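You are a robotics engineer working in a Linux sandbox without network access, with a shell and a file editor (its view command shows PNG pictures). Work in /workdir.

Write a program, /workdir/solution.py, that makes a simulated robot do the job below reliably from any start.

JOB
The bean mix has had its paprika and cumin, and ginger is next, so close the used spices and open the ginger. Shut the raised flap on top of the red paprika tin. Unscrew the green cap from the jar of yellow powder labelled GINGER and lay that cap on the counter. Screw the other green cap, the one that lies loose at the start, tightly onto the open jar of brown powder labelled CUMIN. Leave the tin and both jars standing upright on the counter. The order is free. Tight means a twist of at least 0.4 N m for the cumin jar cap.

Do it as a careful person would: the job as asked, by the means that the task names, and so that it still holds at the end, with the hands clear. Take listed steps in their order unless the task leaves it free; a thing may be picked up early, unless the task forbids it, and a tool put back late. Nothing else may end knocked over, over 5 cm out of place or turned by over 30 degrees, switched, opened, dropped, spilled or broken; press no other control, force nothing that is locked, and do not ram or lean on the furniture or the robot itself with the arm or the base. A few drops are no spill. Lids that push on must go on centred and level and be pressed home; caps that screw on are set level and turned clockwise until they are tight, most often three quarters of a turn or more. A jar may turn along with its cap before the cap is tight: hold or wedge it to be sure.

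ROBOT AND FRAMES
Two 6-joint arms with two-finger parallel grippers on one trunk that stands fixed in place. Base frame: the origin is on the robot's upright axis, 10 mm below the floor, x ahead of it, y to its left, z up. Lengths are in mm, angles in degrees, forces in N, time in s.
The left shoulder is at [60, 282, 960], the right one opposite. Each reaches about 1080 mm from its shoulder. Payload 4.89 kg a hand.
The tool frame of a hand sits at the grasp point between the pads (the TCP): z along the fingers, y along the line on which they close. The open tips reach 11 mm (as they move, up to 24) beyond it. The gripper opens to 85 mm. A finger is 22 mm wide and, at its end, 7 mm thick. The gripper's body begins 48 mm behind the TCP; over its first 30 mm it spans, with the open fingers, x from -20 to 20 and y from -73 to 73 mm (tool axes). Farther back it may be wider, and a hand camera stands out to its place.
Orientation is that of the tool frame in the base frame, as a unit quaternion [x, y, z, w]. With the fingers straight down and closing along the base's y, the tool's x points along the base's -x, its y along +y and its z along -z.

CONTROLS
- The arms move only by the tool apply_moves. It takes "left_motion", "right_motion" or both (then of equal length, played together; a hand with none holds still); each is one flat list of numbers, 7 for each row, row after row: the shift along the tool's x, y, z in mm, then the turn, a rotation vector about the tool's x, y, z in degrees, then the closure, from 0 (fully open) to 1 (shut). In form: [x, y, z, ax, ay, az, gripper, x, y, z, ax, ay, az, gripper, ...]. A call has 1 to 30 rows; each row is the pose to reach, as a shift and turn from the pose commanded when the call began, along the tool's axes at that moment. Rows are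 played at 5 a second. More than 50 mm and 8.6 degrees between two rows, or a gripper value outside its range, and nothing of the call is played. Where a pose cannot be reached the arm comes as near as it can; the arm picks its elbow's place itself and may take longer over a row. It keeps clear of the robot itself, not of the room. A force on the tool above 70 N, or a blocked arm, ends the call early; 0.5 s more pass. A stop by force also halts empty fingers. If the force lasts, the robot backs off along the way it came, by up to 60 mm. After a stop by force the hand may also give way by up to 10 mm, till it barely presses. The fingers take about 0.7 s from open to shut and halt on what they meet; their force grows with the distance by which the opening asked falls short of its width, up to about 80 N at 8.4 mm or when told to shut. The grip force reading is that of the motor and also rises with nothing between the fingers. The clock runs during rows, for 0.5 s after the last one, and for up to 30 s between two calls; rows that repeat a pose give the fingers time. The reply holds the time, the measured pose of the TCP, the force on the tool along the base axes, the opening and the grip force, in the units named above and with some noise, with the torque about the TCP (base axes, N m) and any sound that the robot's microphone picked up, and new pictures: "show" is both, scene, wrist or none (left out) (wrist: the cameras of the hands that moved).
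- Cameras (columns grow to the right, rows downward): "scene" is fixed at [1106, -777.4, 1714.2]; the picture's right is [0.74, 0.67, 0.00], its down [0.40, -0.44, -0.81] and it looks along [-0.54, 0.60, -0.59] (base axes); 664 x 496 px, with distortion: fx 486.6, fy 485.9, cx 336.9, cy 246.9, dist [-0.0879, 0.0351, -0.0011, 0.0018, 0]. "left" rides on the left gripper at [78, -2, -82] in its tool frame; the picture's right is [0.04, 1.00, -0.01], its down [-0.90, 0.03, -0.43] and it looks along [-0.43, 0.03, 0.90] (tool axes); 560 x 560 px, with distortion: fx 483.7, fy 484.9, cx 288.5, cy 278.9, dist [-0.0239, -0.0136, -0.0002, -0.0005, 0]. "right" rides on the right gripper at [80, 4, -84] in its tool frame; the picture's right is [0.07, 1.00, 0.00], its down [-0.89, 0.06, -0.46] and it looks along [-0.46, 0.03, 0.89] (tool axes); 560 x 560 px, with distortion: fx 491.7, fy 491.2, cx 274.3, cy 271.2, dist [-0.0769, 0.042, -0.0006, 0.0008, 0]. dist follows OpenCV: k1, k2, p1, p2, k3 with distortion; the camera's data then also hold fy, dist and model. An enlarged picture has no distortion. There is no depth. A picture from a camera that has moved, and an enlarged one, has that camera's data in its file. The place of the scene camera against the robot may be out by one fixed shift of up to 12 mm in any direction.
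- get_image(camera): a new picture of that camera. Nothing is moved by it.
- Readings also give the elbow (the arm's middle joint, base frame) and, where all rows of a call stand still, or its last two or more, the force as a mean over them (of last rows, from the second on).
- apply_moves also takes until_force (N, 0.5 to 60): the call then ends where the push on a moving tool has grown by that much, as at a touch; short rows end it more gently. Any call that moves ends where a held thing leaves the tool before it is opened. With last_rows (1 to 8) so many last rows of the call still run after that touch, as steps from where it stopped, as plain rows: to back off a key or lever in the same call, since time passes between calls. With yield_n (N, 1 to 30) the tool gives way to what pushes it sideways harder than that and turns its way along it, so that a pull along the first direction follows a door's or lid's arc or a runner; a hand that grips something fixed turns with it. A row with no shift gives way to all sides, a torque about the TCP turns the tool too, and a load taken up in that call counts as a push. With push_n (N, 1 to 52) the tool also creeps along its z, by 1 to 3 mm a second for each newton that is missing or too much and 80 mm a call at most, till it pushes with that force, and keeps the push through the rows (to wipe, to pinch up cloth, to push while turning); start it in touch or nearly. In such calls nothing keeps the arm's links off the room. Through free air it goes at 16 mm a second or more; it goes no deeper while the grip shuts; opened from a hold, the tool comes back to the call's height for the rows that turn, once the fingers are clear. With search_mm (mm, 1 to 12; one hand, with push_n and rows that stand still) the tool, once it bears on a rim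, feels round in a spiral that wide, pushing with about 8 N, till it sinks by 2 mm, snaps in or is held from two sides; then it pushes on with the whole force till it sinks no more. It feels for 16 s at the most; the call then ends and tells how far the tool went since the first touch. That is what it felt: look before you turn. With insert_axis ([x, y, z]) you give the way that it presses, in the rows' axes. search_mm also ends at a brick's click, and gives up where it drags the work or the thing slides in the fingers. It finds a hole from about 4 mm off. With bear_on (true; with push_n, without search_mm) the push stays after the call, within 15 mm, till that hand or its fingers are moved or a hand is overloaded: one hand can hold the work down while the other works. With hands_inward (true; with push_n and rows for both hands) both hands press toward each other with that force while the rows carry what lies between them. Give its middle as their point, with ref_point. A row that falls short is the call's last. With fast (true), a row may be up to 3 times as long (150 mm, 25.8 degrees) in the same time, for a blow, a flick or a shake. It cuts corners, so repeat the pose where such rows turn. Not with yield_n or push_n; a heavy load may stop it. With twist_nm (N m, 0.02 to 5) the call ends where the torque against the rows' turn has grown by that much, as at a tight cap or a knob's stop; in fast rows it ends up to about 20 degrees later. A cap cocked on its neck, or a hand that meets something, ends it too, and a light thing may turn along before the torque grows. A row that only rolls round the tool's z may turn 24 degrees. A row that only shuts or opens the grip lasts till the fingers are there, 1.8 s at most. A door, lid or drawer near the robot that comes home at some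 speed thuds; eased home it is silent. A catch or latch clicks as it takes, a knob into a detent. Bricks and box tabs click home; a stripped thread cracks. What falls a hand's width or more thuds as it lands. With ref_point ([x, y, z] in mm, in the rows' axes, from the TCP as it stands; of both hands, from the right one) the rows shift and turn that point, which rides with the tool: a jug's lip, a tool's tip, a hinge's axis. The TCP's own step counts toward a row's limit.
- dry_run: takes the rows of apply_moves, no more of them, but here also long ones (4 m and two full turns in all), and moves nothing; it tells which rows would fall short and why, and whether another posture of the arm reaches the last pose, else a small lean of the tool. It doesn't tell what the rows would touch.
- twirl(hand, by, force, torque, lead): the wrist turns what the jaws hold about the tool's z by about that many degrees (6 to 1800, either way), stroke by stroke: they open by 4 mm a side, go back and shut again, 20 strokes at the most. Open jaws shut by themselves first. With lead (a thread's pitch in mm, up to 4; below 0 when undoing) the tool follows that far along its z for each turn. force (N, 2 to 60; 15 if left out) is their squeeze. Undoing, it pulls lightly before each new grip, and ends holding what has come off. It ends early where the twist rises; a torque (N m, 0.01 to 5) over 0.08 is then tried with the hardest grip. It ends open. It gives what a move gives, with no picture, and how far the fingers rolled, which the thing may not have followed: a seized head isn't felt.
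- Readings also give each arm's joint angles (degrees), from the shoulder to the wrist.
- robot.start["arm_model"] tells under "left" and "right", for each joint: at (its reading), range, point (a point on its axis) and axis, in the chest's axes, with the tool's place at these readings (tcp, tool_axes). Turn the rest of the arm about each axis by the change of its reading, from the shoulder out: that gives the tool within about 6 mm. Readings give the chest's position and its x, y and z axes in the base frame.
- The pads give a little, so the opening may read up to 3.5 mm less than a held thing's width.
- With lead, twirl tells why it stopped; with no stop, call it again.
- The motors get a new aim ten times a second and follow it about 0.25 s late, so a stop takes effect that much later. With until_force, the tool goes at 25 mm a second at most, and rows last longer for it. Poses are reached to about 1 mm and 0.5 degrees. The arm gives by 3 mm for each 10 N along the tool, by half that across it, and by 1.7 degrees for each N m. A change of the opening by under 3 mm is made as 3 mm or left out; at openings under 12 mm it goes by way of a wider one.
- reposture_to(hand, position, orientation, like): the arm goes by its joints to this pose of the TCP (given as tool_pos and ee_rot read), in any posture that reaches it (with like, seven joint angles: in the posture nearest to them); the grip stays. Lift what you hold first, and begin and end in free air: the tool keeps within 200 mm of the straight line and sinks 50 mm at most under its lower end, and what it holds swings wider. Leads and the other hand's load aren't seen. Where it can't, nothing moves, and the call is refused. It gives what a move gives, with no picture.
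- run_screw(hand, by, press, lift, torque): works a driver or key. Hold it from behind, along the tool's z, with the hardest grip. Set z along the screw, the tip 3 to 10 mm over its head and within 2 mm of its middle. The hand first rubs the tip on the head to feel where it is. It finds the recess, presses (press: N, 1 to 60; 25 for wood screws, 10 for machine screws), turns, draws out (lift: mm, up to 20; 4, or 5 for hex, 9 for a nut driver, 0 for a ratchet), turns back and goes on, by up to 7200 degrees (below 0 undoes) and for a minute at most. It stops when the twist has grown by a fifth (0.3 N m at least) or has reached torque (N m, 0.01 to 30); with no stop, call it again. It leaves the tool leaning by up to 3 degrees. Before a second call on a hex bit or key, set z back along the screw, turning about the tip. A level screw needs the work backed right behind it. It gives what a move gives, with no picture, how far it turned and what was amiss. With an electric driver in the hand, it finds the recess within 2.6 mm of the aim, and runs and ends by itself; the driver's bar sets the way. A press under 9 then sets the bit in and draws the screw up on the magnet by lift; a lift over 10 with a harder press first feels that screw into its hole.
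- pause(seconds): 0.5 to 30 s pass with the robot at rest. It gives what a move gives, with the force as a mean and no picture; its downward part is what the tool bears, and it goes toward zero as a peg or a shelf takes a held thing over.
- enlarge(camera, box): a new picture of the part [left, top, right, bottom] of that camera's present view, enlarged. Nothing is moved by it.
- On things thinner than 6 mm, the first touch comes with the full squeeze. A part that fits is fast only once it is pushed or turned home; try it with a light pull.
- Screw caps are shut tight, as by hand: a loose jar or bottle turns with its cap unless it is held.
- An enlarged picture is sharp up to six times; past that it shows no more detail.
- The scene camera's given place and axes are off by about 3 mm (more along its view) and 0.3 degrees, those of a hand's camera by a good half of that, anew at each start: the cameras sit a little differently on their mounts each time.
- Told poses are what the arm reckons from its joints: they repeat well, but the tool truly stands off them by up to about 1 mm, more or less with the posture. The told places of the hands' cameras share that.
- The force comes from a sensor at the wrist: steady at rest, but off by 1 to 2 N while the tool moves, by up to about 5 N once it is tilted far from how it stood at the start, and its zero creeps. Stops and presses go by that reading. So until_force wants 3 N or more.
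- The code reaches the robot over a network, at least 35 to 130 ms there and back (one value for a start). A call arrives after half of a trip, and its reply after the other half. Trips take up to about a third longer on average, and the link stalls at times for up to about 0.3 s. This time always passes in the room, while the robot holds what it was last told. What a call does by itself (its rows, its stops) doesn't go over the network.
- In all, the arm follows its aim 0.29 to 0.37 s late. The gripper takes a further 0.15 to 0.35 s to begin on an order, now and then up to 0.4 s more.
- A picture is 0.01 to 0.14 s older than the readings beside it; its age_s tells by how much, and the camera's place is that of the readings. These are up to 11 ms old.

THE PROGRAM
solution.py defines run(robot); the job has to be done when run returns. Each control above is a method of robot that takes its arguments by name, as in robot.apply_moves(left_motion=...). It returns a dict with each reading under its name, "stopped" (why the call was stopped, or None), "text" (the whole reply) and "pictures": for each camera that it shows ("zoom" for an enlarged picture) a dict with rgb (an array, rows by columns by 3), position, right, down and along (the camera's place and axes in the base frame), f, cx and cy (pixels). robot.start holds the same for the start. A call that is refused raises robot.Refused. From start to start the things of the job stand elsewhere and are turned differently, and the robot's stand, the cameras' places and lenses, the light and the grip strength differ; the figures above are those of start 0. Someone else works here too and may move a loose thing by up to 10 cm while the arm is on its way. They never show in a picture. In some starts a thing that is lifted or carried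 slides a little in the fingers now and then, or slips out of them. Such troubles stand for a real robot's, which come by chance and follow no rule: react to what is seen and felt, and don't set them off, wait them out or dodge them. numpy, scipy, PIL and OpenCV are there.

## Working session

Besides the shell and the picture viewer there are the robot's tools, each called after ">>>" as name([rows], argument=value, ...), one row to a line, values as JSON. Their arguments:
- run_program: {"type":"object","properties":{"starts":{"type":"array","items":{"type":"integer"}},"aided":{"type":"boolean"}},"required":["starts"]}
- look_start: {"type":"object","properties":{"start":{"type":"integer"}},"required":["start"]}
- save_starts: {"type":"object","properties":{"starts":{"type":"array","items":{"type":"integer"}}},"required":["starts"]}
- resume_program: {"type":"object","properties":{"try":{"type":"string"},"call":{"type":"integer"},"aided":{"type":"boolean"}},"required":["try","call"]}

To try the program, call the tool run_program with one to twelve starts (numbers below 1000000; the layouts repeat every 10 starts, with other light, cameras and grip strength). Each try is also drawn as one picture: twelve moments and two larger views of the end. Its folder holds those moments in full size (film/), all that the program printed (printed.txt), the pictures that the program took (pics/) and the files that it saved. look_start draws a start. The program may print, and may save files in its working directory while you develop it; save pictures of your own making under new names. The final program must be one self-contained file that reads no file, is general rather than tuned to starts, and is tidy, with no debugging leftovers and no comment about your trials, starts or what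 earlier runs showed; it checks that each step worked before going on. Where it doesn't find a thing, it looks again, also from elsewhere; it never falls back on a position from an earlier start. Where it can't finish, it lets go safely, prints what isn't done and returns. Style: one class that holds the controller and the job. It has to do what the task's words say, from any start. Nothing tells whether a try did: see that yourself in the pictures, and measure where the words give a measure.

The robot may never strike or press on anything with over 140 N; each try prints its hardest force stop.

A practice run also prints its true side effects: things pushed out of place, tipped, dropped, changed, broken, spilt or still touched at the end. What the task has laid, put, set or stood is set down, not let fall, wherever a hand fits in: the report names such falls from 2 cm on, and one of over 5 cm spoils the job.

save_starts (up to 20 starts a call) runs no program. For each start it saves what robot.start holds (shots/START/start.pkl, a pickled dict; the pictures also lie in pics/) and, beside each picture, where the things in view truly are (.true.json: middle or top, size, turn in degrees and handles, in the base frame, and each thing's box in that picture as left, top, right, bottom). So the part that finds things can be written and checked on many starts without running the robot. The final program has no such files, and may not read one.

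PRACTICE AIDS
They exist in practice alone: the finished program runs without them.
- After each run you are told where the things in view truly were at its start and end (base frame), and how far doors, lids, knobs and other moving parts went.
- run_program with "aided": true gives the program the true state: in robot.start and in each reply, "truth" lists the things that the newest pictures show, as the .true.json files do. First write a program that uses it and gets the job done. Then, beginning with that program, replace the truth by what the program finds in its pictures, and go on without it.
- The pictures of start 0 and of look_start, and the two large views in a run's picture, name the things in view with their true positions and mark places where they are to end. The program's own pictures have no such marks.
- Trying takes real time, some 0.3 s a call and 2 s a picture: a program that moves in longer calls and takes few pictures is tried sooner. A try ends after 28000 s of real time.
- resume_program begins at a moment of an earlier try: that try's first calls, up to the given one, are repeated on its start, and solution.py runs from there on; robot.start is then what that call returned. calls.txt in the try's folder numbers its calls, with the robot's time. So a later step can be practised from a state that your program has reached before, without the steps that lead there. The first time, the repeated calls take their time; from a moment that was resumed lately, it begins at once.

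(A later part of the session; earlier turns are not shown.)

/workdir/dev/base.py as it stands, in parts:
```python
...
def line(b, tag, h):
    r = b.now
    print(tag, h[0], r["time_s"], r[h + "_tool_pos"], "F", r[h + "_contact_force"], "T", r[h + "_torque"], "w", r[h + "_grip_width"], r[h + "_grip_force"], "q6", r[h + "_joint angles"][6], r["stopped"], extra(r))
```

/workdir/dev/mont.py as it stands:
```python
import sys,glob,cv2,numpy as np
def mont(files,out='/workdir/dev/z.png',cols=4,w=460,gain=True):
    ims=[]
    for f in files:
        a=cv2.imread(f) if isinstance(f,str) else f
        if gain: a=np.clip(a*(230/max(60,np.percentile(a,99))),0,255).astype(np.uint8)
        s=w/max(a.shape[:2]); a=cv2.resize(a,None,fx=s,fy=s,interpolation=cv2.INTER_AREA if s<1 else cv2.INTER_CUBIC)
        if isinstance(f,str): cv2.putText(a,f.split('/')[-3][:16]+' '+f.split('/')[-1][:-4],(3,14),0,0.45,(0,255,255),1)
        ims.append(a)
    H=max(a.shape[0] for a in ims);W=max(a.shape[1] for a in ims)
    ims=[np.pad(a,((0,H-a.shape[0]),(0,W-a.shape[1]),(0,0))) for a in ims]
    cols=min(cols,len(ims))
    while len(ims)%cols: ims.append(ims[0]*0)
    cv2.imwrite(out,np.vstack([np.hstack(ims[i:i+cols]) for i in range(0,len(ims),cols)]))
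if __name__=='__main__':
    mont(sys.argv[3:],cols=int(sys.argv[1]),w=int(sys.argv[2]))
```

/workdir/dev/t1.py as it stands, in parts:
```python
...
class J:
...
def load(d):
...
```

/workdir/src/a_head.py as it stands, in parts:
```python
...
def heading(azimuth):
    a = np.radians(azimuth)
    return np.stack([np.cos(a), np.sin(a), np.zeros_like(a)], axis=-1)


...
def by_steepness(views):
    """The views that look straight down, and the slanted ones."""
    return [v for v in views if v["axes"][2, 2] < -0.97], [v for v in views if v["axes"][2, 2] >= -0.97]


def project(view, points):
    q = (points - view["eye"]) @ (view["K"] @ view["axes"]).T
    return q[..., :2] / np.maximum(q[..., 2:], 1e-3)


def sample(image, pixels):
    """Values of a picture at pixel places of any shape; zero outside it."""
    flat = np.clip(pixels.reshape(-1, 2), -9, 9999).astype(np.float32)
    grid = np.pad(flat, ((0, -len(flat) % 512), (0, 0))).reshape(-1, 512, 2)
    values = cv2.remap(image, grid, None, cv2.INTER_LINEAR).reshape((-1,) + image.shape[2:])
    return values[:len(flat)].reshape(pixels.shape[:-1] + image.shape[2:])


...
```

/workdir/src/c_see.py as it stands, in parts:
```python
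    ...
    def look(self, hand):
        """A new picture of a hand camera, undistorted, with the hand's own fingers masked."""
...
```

```bash
cd /workdir && ls runs/006_start27/pics | head -30 && python dev/mont.py 4 460 $(ls runs/006_start27/pics/*.png | tail -16) && ls shots | head -40; ls runs/004_start4/pics; python -c "
import pickle
T=pickle.load(open('truth/7.pkl','rb'))
for k,v in T.items(): print(k,v)
"
```

```text
000_left.json
000_left.png
000_right.json
000_right.png
000_scene.json
000_scene.png
002_left.json
002_left.png
003_right.json
003_right.png
006_left.json
006_left.png
007_right.json
007_right.png
009_left.json
009_left.png
010_right.json
010_right.png
013_left.json
013_left.png
014_right.json
014_right.png
016_left.json
016_left.png
017_right.json
017_right.png
020_left.json
020_left.png
021_right.json
021_right.png
0
1
10
11
12
13
14
15
16
17
18
19
2
3
4
5
6
7
8
9
000_left.json
000_left.png
000_right.json
000_right.png
000_scene.json
000_scene.png
004_right.json
004_right.png
006_right.json
006_right.png
008_right.json
008_right.png
010_right.json
010_right.png
013_right.json
013_right.png
015_right.json
015_right.png
017_right.json
017_right.png
019_right.json
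019_right.png
021_right.json
021_right.png
024_right.json
024_right.png
026_right.json
026_right.png
028_right.json
028_right.png
030_right.json
030_right.png
033_right.json
033_right.png
035_right.json
035_right.png
037_right.json
037_right.png
044_right.json
044_right.png
047_right.json
047_right.png
051_left.json
051_left.png
056_left.json
056_left.png
061_right.json
061_right.png
062_left.json
062_left.png
065_right.json
065_right.png
076_right.json
076_right.png
090_right.json
090_right.png
095_right.json
095_right.png
paprika tin sift flap {'name': 'paprika tin sift flap', 'centre': [926.0, -239.0, 998.0], 'handles': [[924.0, -238.0, 1011.0]], 'moves': 'turns', 'axis': [0.6, 0.8, 0.0], 'pivot': [928.0, -241.0, 984.0], 'now': 78.2, 'shut_open': [0.0, 105.0]}
ginger jar {'name': 'ginger jar', 'centre': [865.0, -110.0, 948.0], 'size': [46.0, 46.0, 101.0], 'yaw': 31.0, 'tilt': 0, 'foot_top_z': [897.0, 998.0]}
cumin jar {'name': 'cumin jar', 'centre': [954.0, 136.0, 948.0], 'size': [46.0, 46.0, 101.0], 'yaw': -7.0, 'tilt': 0, 'foot_top_z': [897.0, 998.0]}
ginger jar cap {'name': 'ginger jar cap', 'centre': [865.0, -110.0, 994.0], 'size': [46.0, 46.0, 16.0], 'yaw': 31.0, 'tilt': 0, 'foot_top_z': [986.0, 1001.0]}
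can of kidney beans {'name': 'can of kidney beans', 'centre': [842.0, 41.0, 952.0], 'size': [75.0, 75.0, 110.0], 'yaw': 50.0, 'tilt': 0, 'foot_top_z': [897.0, 1007.0]}
paprika tin pour flap {'name': 'paprika tin pour flap', 'centre': [946.0, -255.0, 984.0], 'handles': [[957.0, -263.0, 984.0]], 'moves': 'turns', 'axis': [-0.6, -0.8, 0.0], 'pivot': [935.0, -246.0, 984.0], 'now': -0.0, 'shut_open': [0.0, 105.0]}
paprika tin {'name': 'paprika tin', 'centre': [931.0, -244.0, 940.0], 'size': [59.0, 37.0, 85.0], 'yaw': -37.0, 'tilt': 0, 'foot_top_z': [897.0, 982.0]}
cumin jar cap {'name': 'cumin jar cap', 'centre': [892.0, 192.0, 905.0], 'size': [46.0, 46.0, 16.0], 'yaw': -90.0, 'tilt': 0, 'foot_top_z': [897.0, 913.0]}
garlic grinder collar {'name': 'garlic grinder collar', 'centre': [1022.0, -368.0, 1003.0], 'handles': [[1022.0, -368.0, 1005.0]], 'moves': 'turns', 'axis': [0.0, 0.0, 1.0], 'pivot': [1022.0, -368.0, 1002.0], 'now': -0.0, 'shut_open': [0.0, 360.0]}
garlic grinder {'name': 'garlic grinder', 'centre': [1022.0, -368.0, 958.0], 'size': [48.0, 48.0, 122.0], 'yaw': -116.0, 'tilt': 0, 'foot_top_z': [897.0, 1019.0]}
tumbler {'name': 'tumbler', 'centre': [1094.0, -232.0, 943.0], 'size': [80.0, 78.0, 92.0], 'yaw': 19.0, 'tilt': 0, 'foot_top_z': [897.0, 989.0]}
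measuring cup {'name': 'measuring cup', 'centre': [1078.0, 263.0, 923.0], 'size': [165.0, 78.0, 52.0], 'yaw': 105.0, 'tilt': 0, 'foot_top_z': [897.0, 950.0], 'handles': [[1066.0, 310.0, 947.0]]}
```

View /workdir/dev/z.png

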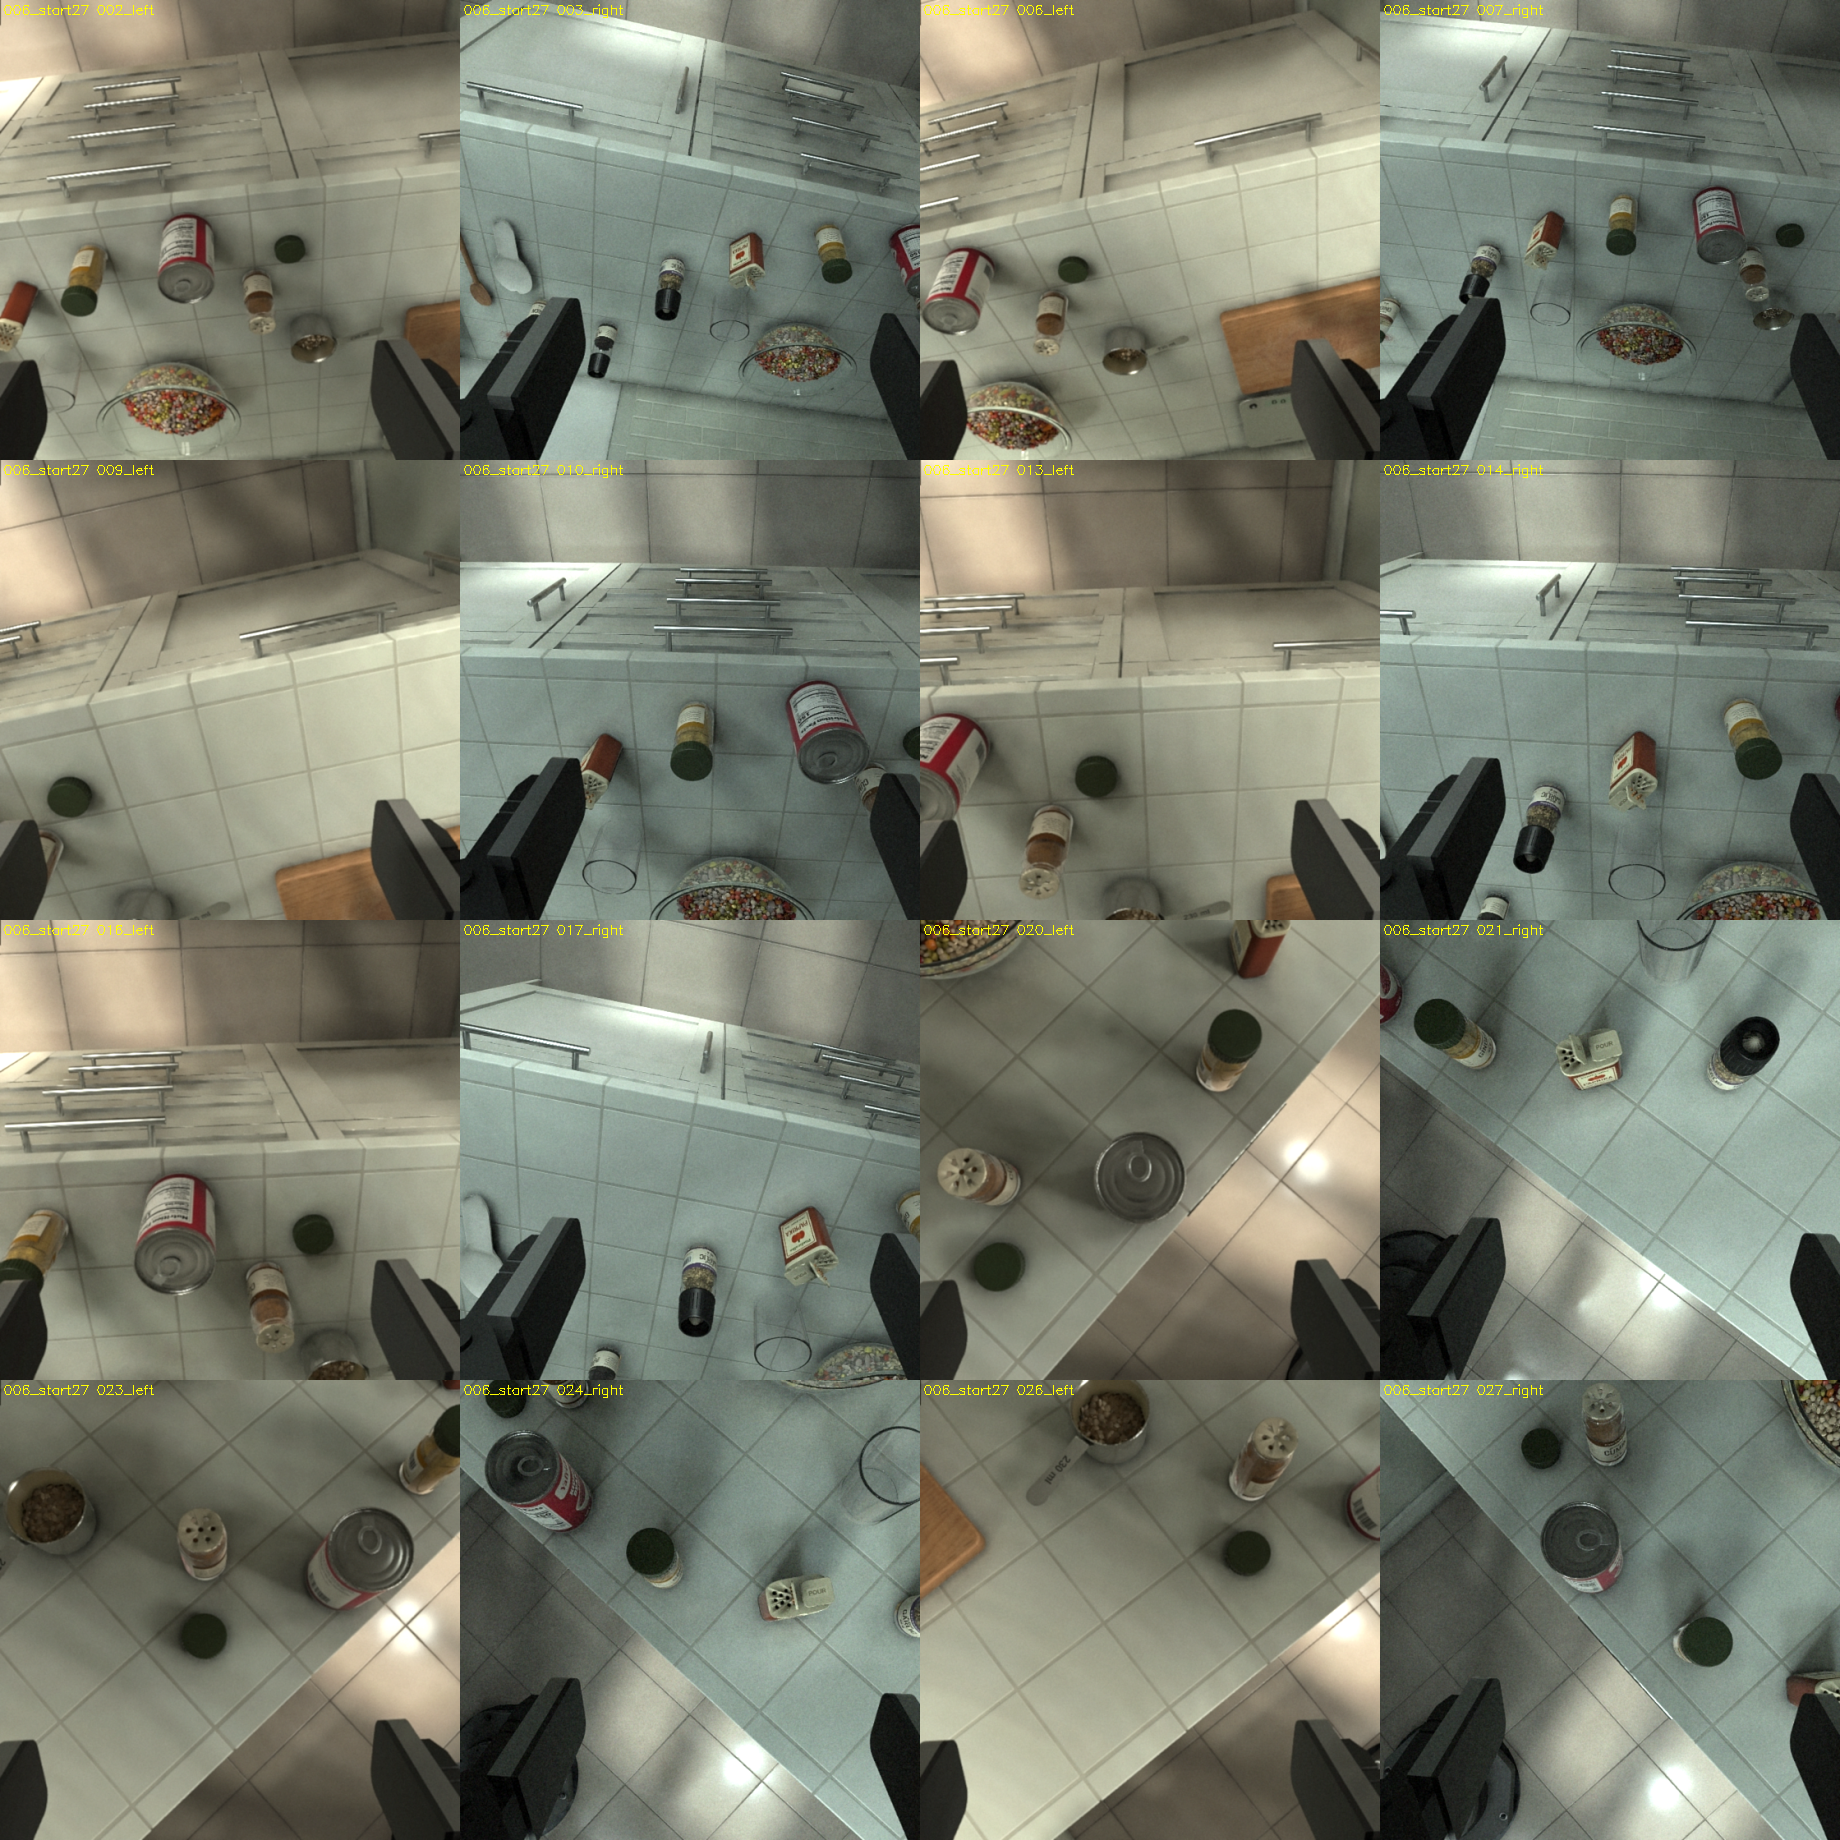

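View /workdir/start0/pics/000_scene.png

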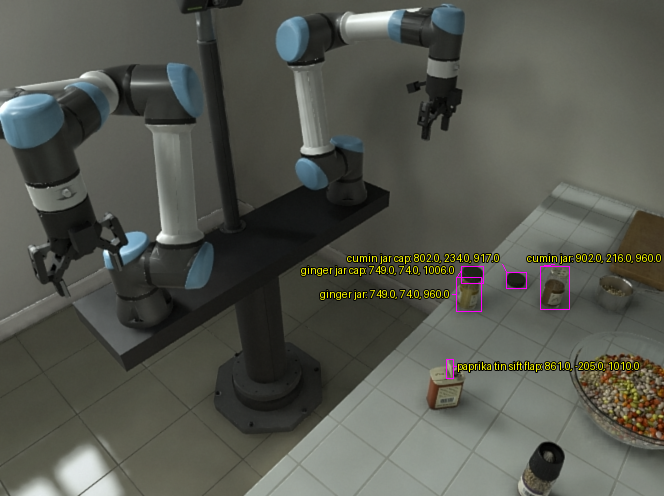

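```bash
cd /workdir && P=runs/004_start4/pics; python dev/mont.py 4 460 $P/004_right.png $P/006_right.png $P/013_right.png $P/037_right.png $P/044_right.png $P/047_right.png $P/051_left.png $P/056_left.png $P/061_right.png $P/062_left.png $P/065_right.png $P/095_right.png
```

```text
(no output)
```

View /workdir/dev/z.png

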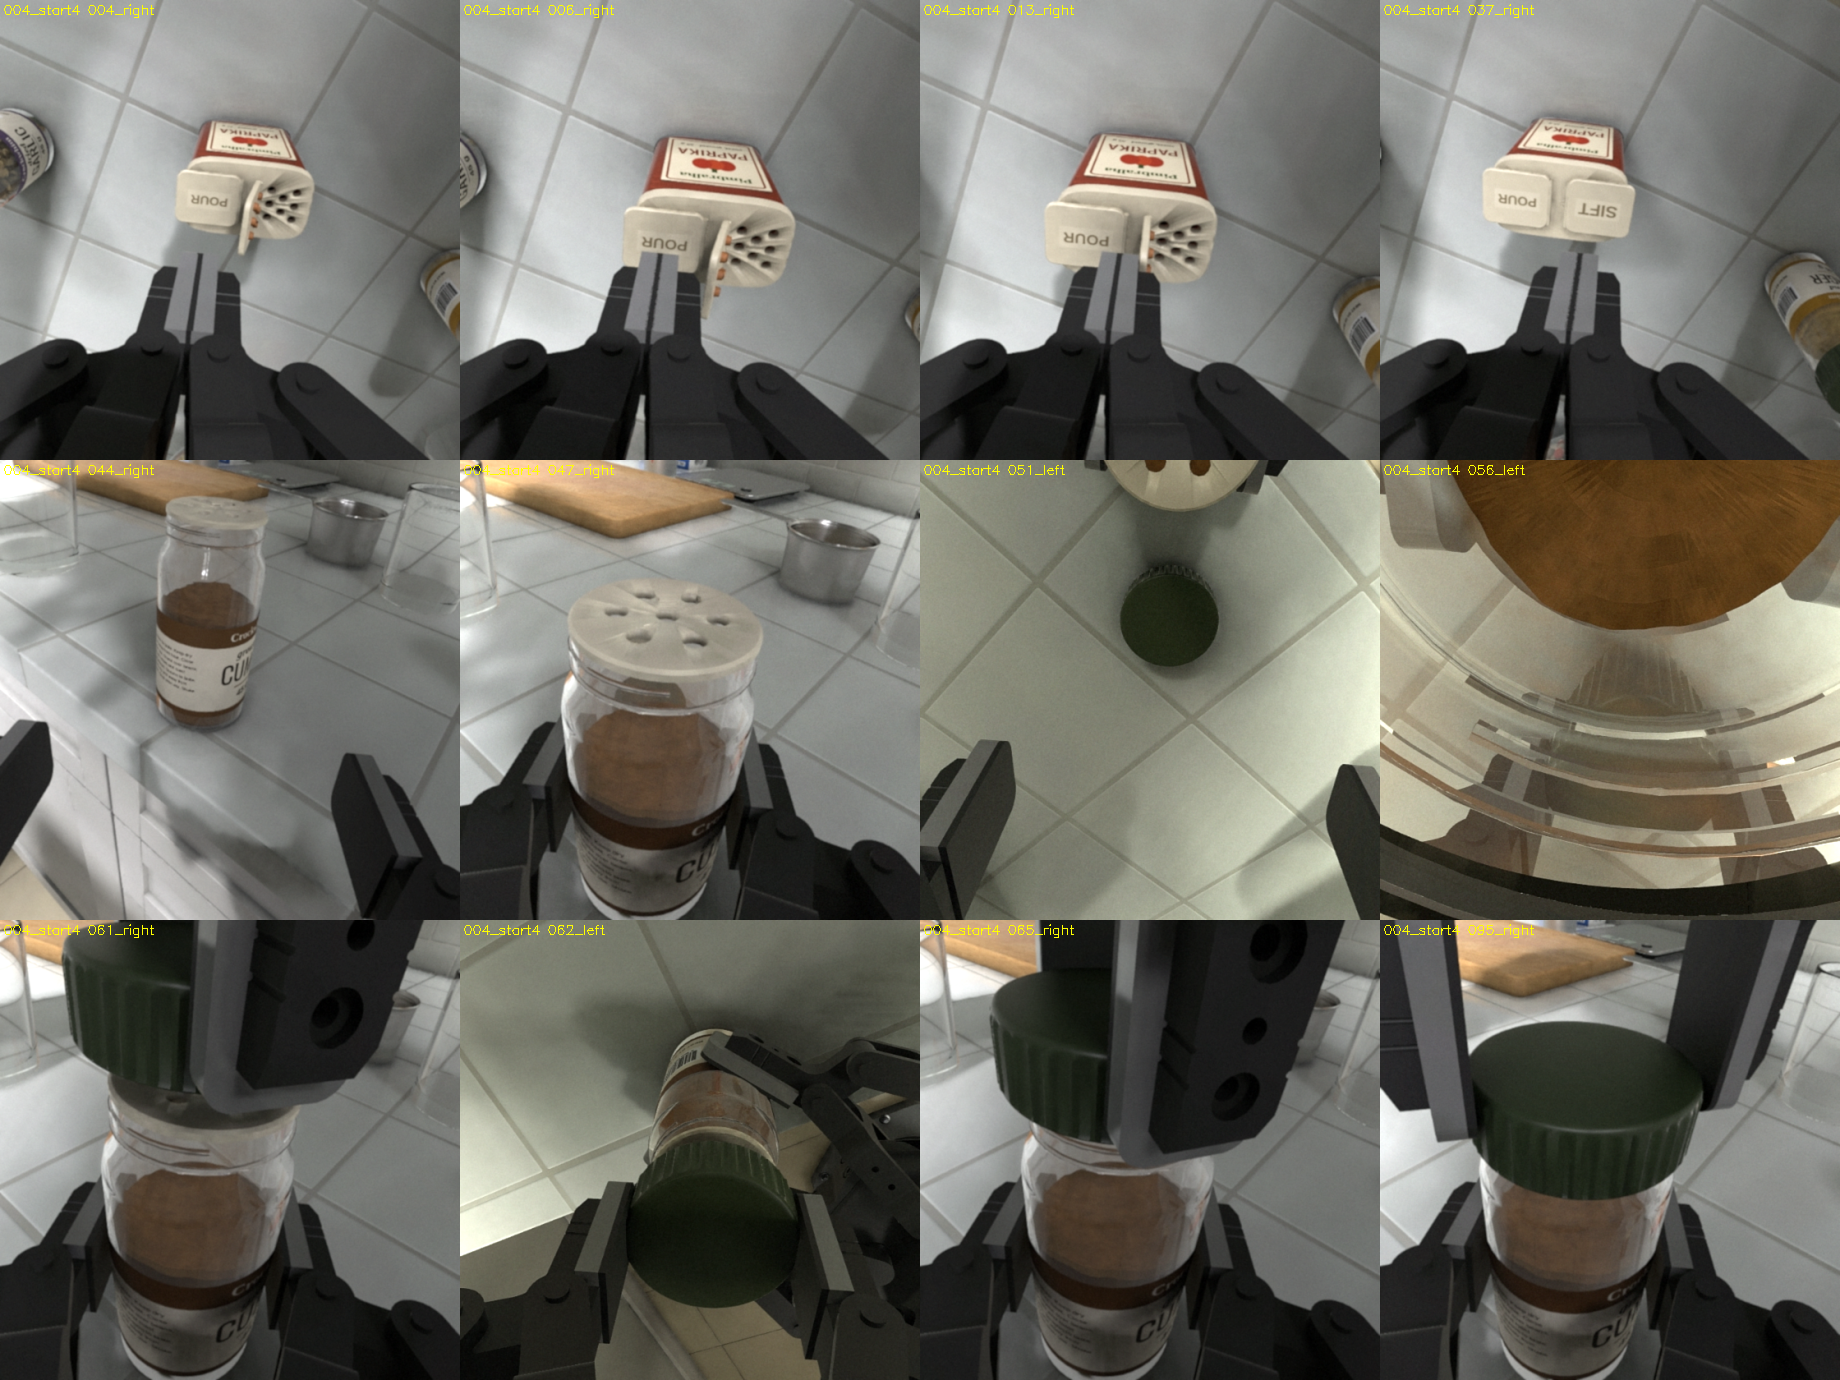

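```bash
cd /workdir && cat > dev/t2.py <<'EOF'
import sys; sys.path.insert(0,'dev')
from t1 import *
S=pickle.load(open('runs/004_start4/shots.pkl','rb'))
j=J(); T=pickle.load(open('truth/4.pkl','rb')); j.counter=T['cumin jar']['foot_top_z'][0]; j.edge=(740,0)
out=[]
def rect(v,c,yaw,z,half=45,k=5):
    g=np.arange(-half,half,1/k); X,Y=np.meshgrid(g,g)
    P=np.array([c[0],c[1],z])+X[...,None]*heading(yaw)+Y[...,None]*heading(yaw-90.)
    a=np.clip(sample(v['rgb'],project(v,P))[...,::-1]*1.2,0,255).astype(np.uint8).copy()
    for t in range(-40,41,10):
        u=int((t+half)*k); cv2.line(a,(u,0),(u,2000),(255,255,0),1); cv2.line(a,(0,u),(2000,u),(255,255,0),1)
    b=np.dstack([sample(v[n],project(v,P)) for n in ('cream','cream','red')])*255
    return a,b.astype(np.uint8)
t=T['paprika tin']
for i in (0,15):
    j.s=S[i]; v=j.look(S[i]['cam']); out+=rect(v,t['centre'],t['yaw']+180.,j.counter+(85 if i==0 else 88))
for d in ('runs/006_start27','runs/006_start21','runs/006_start22'):
    j,V,T=load(d); t=T['paprika tin']
    st=sorted(by_steepness(V)[0],key=lambda v:np.linalg.norm(v['eye'][:2]-t['centre'][:2]))
    out+=rect(st[0],t['centre'],t['yaw']+180.,j.counter+85)
    t=T['cumin jar']
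    st=sorted(by_steepness(V)[0],key=lambda v:np.linalg.norm(v['eye'][:2]-t['centre'][:2]))
    out+=rect(st[0],t['centre'],t['yaw']+180.,j.counter+101)
mont(out,cols=4,w=450,gain=False)
EOF
python dev/t2.py
```

```text
(no output)
```

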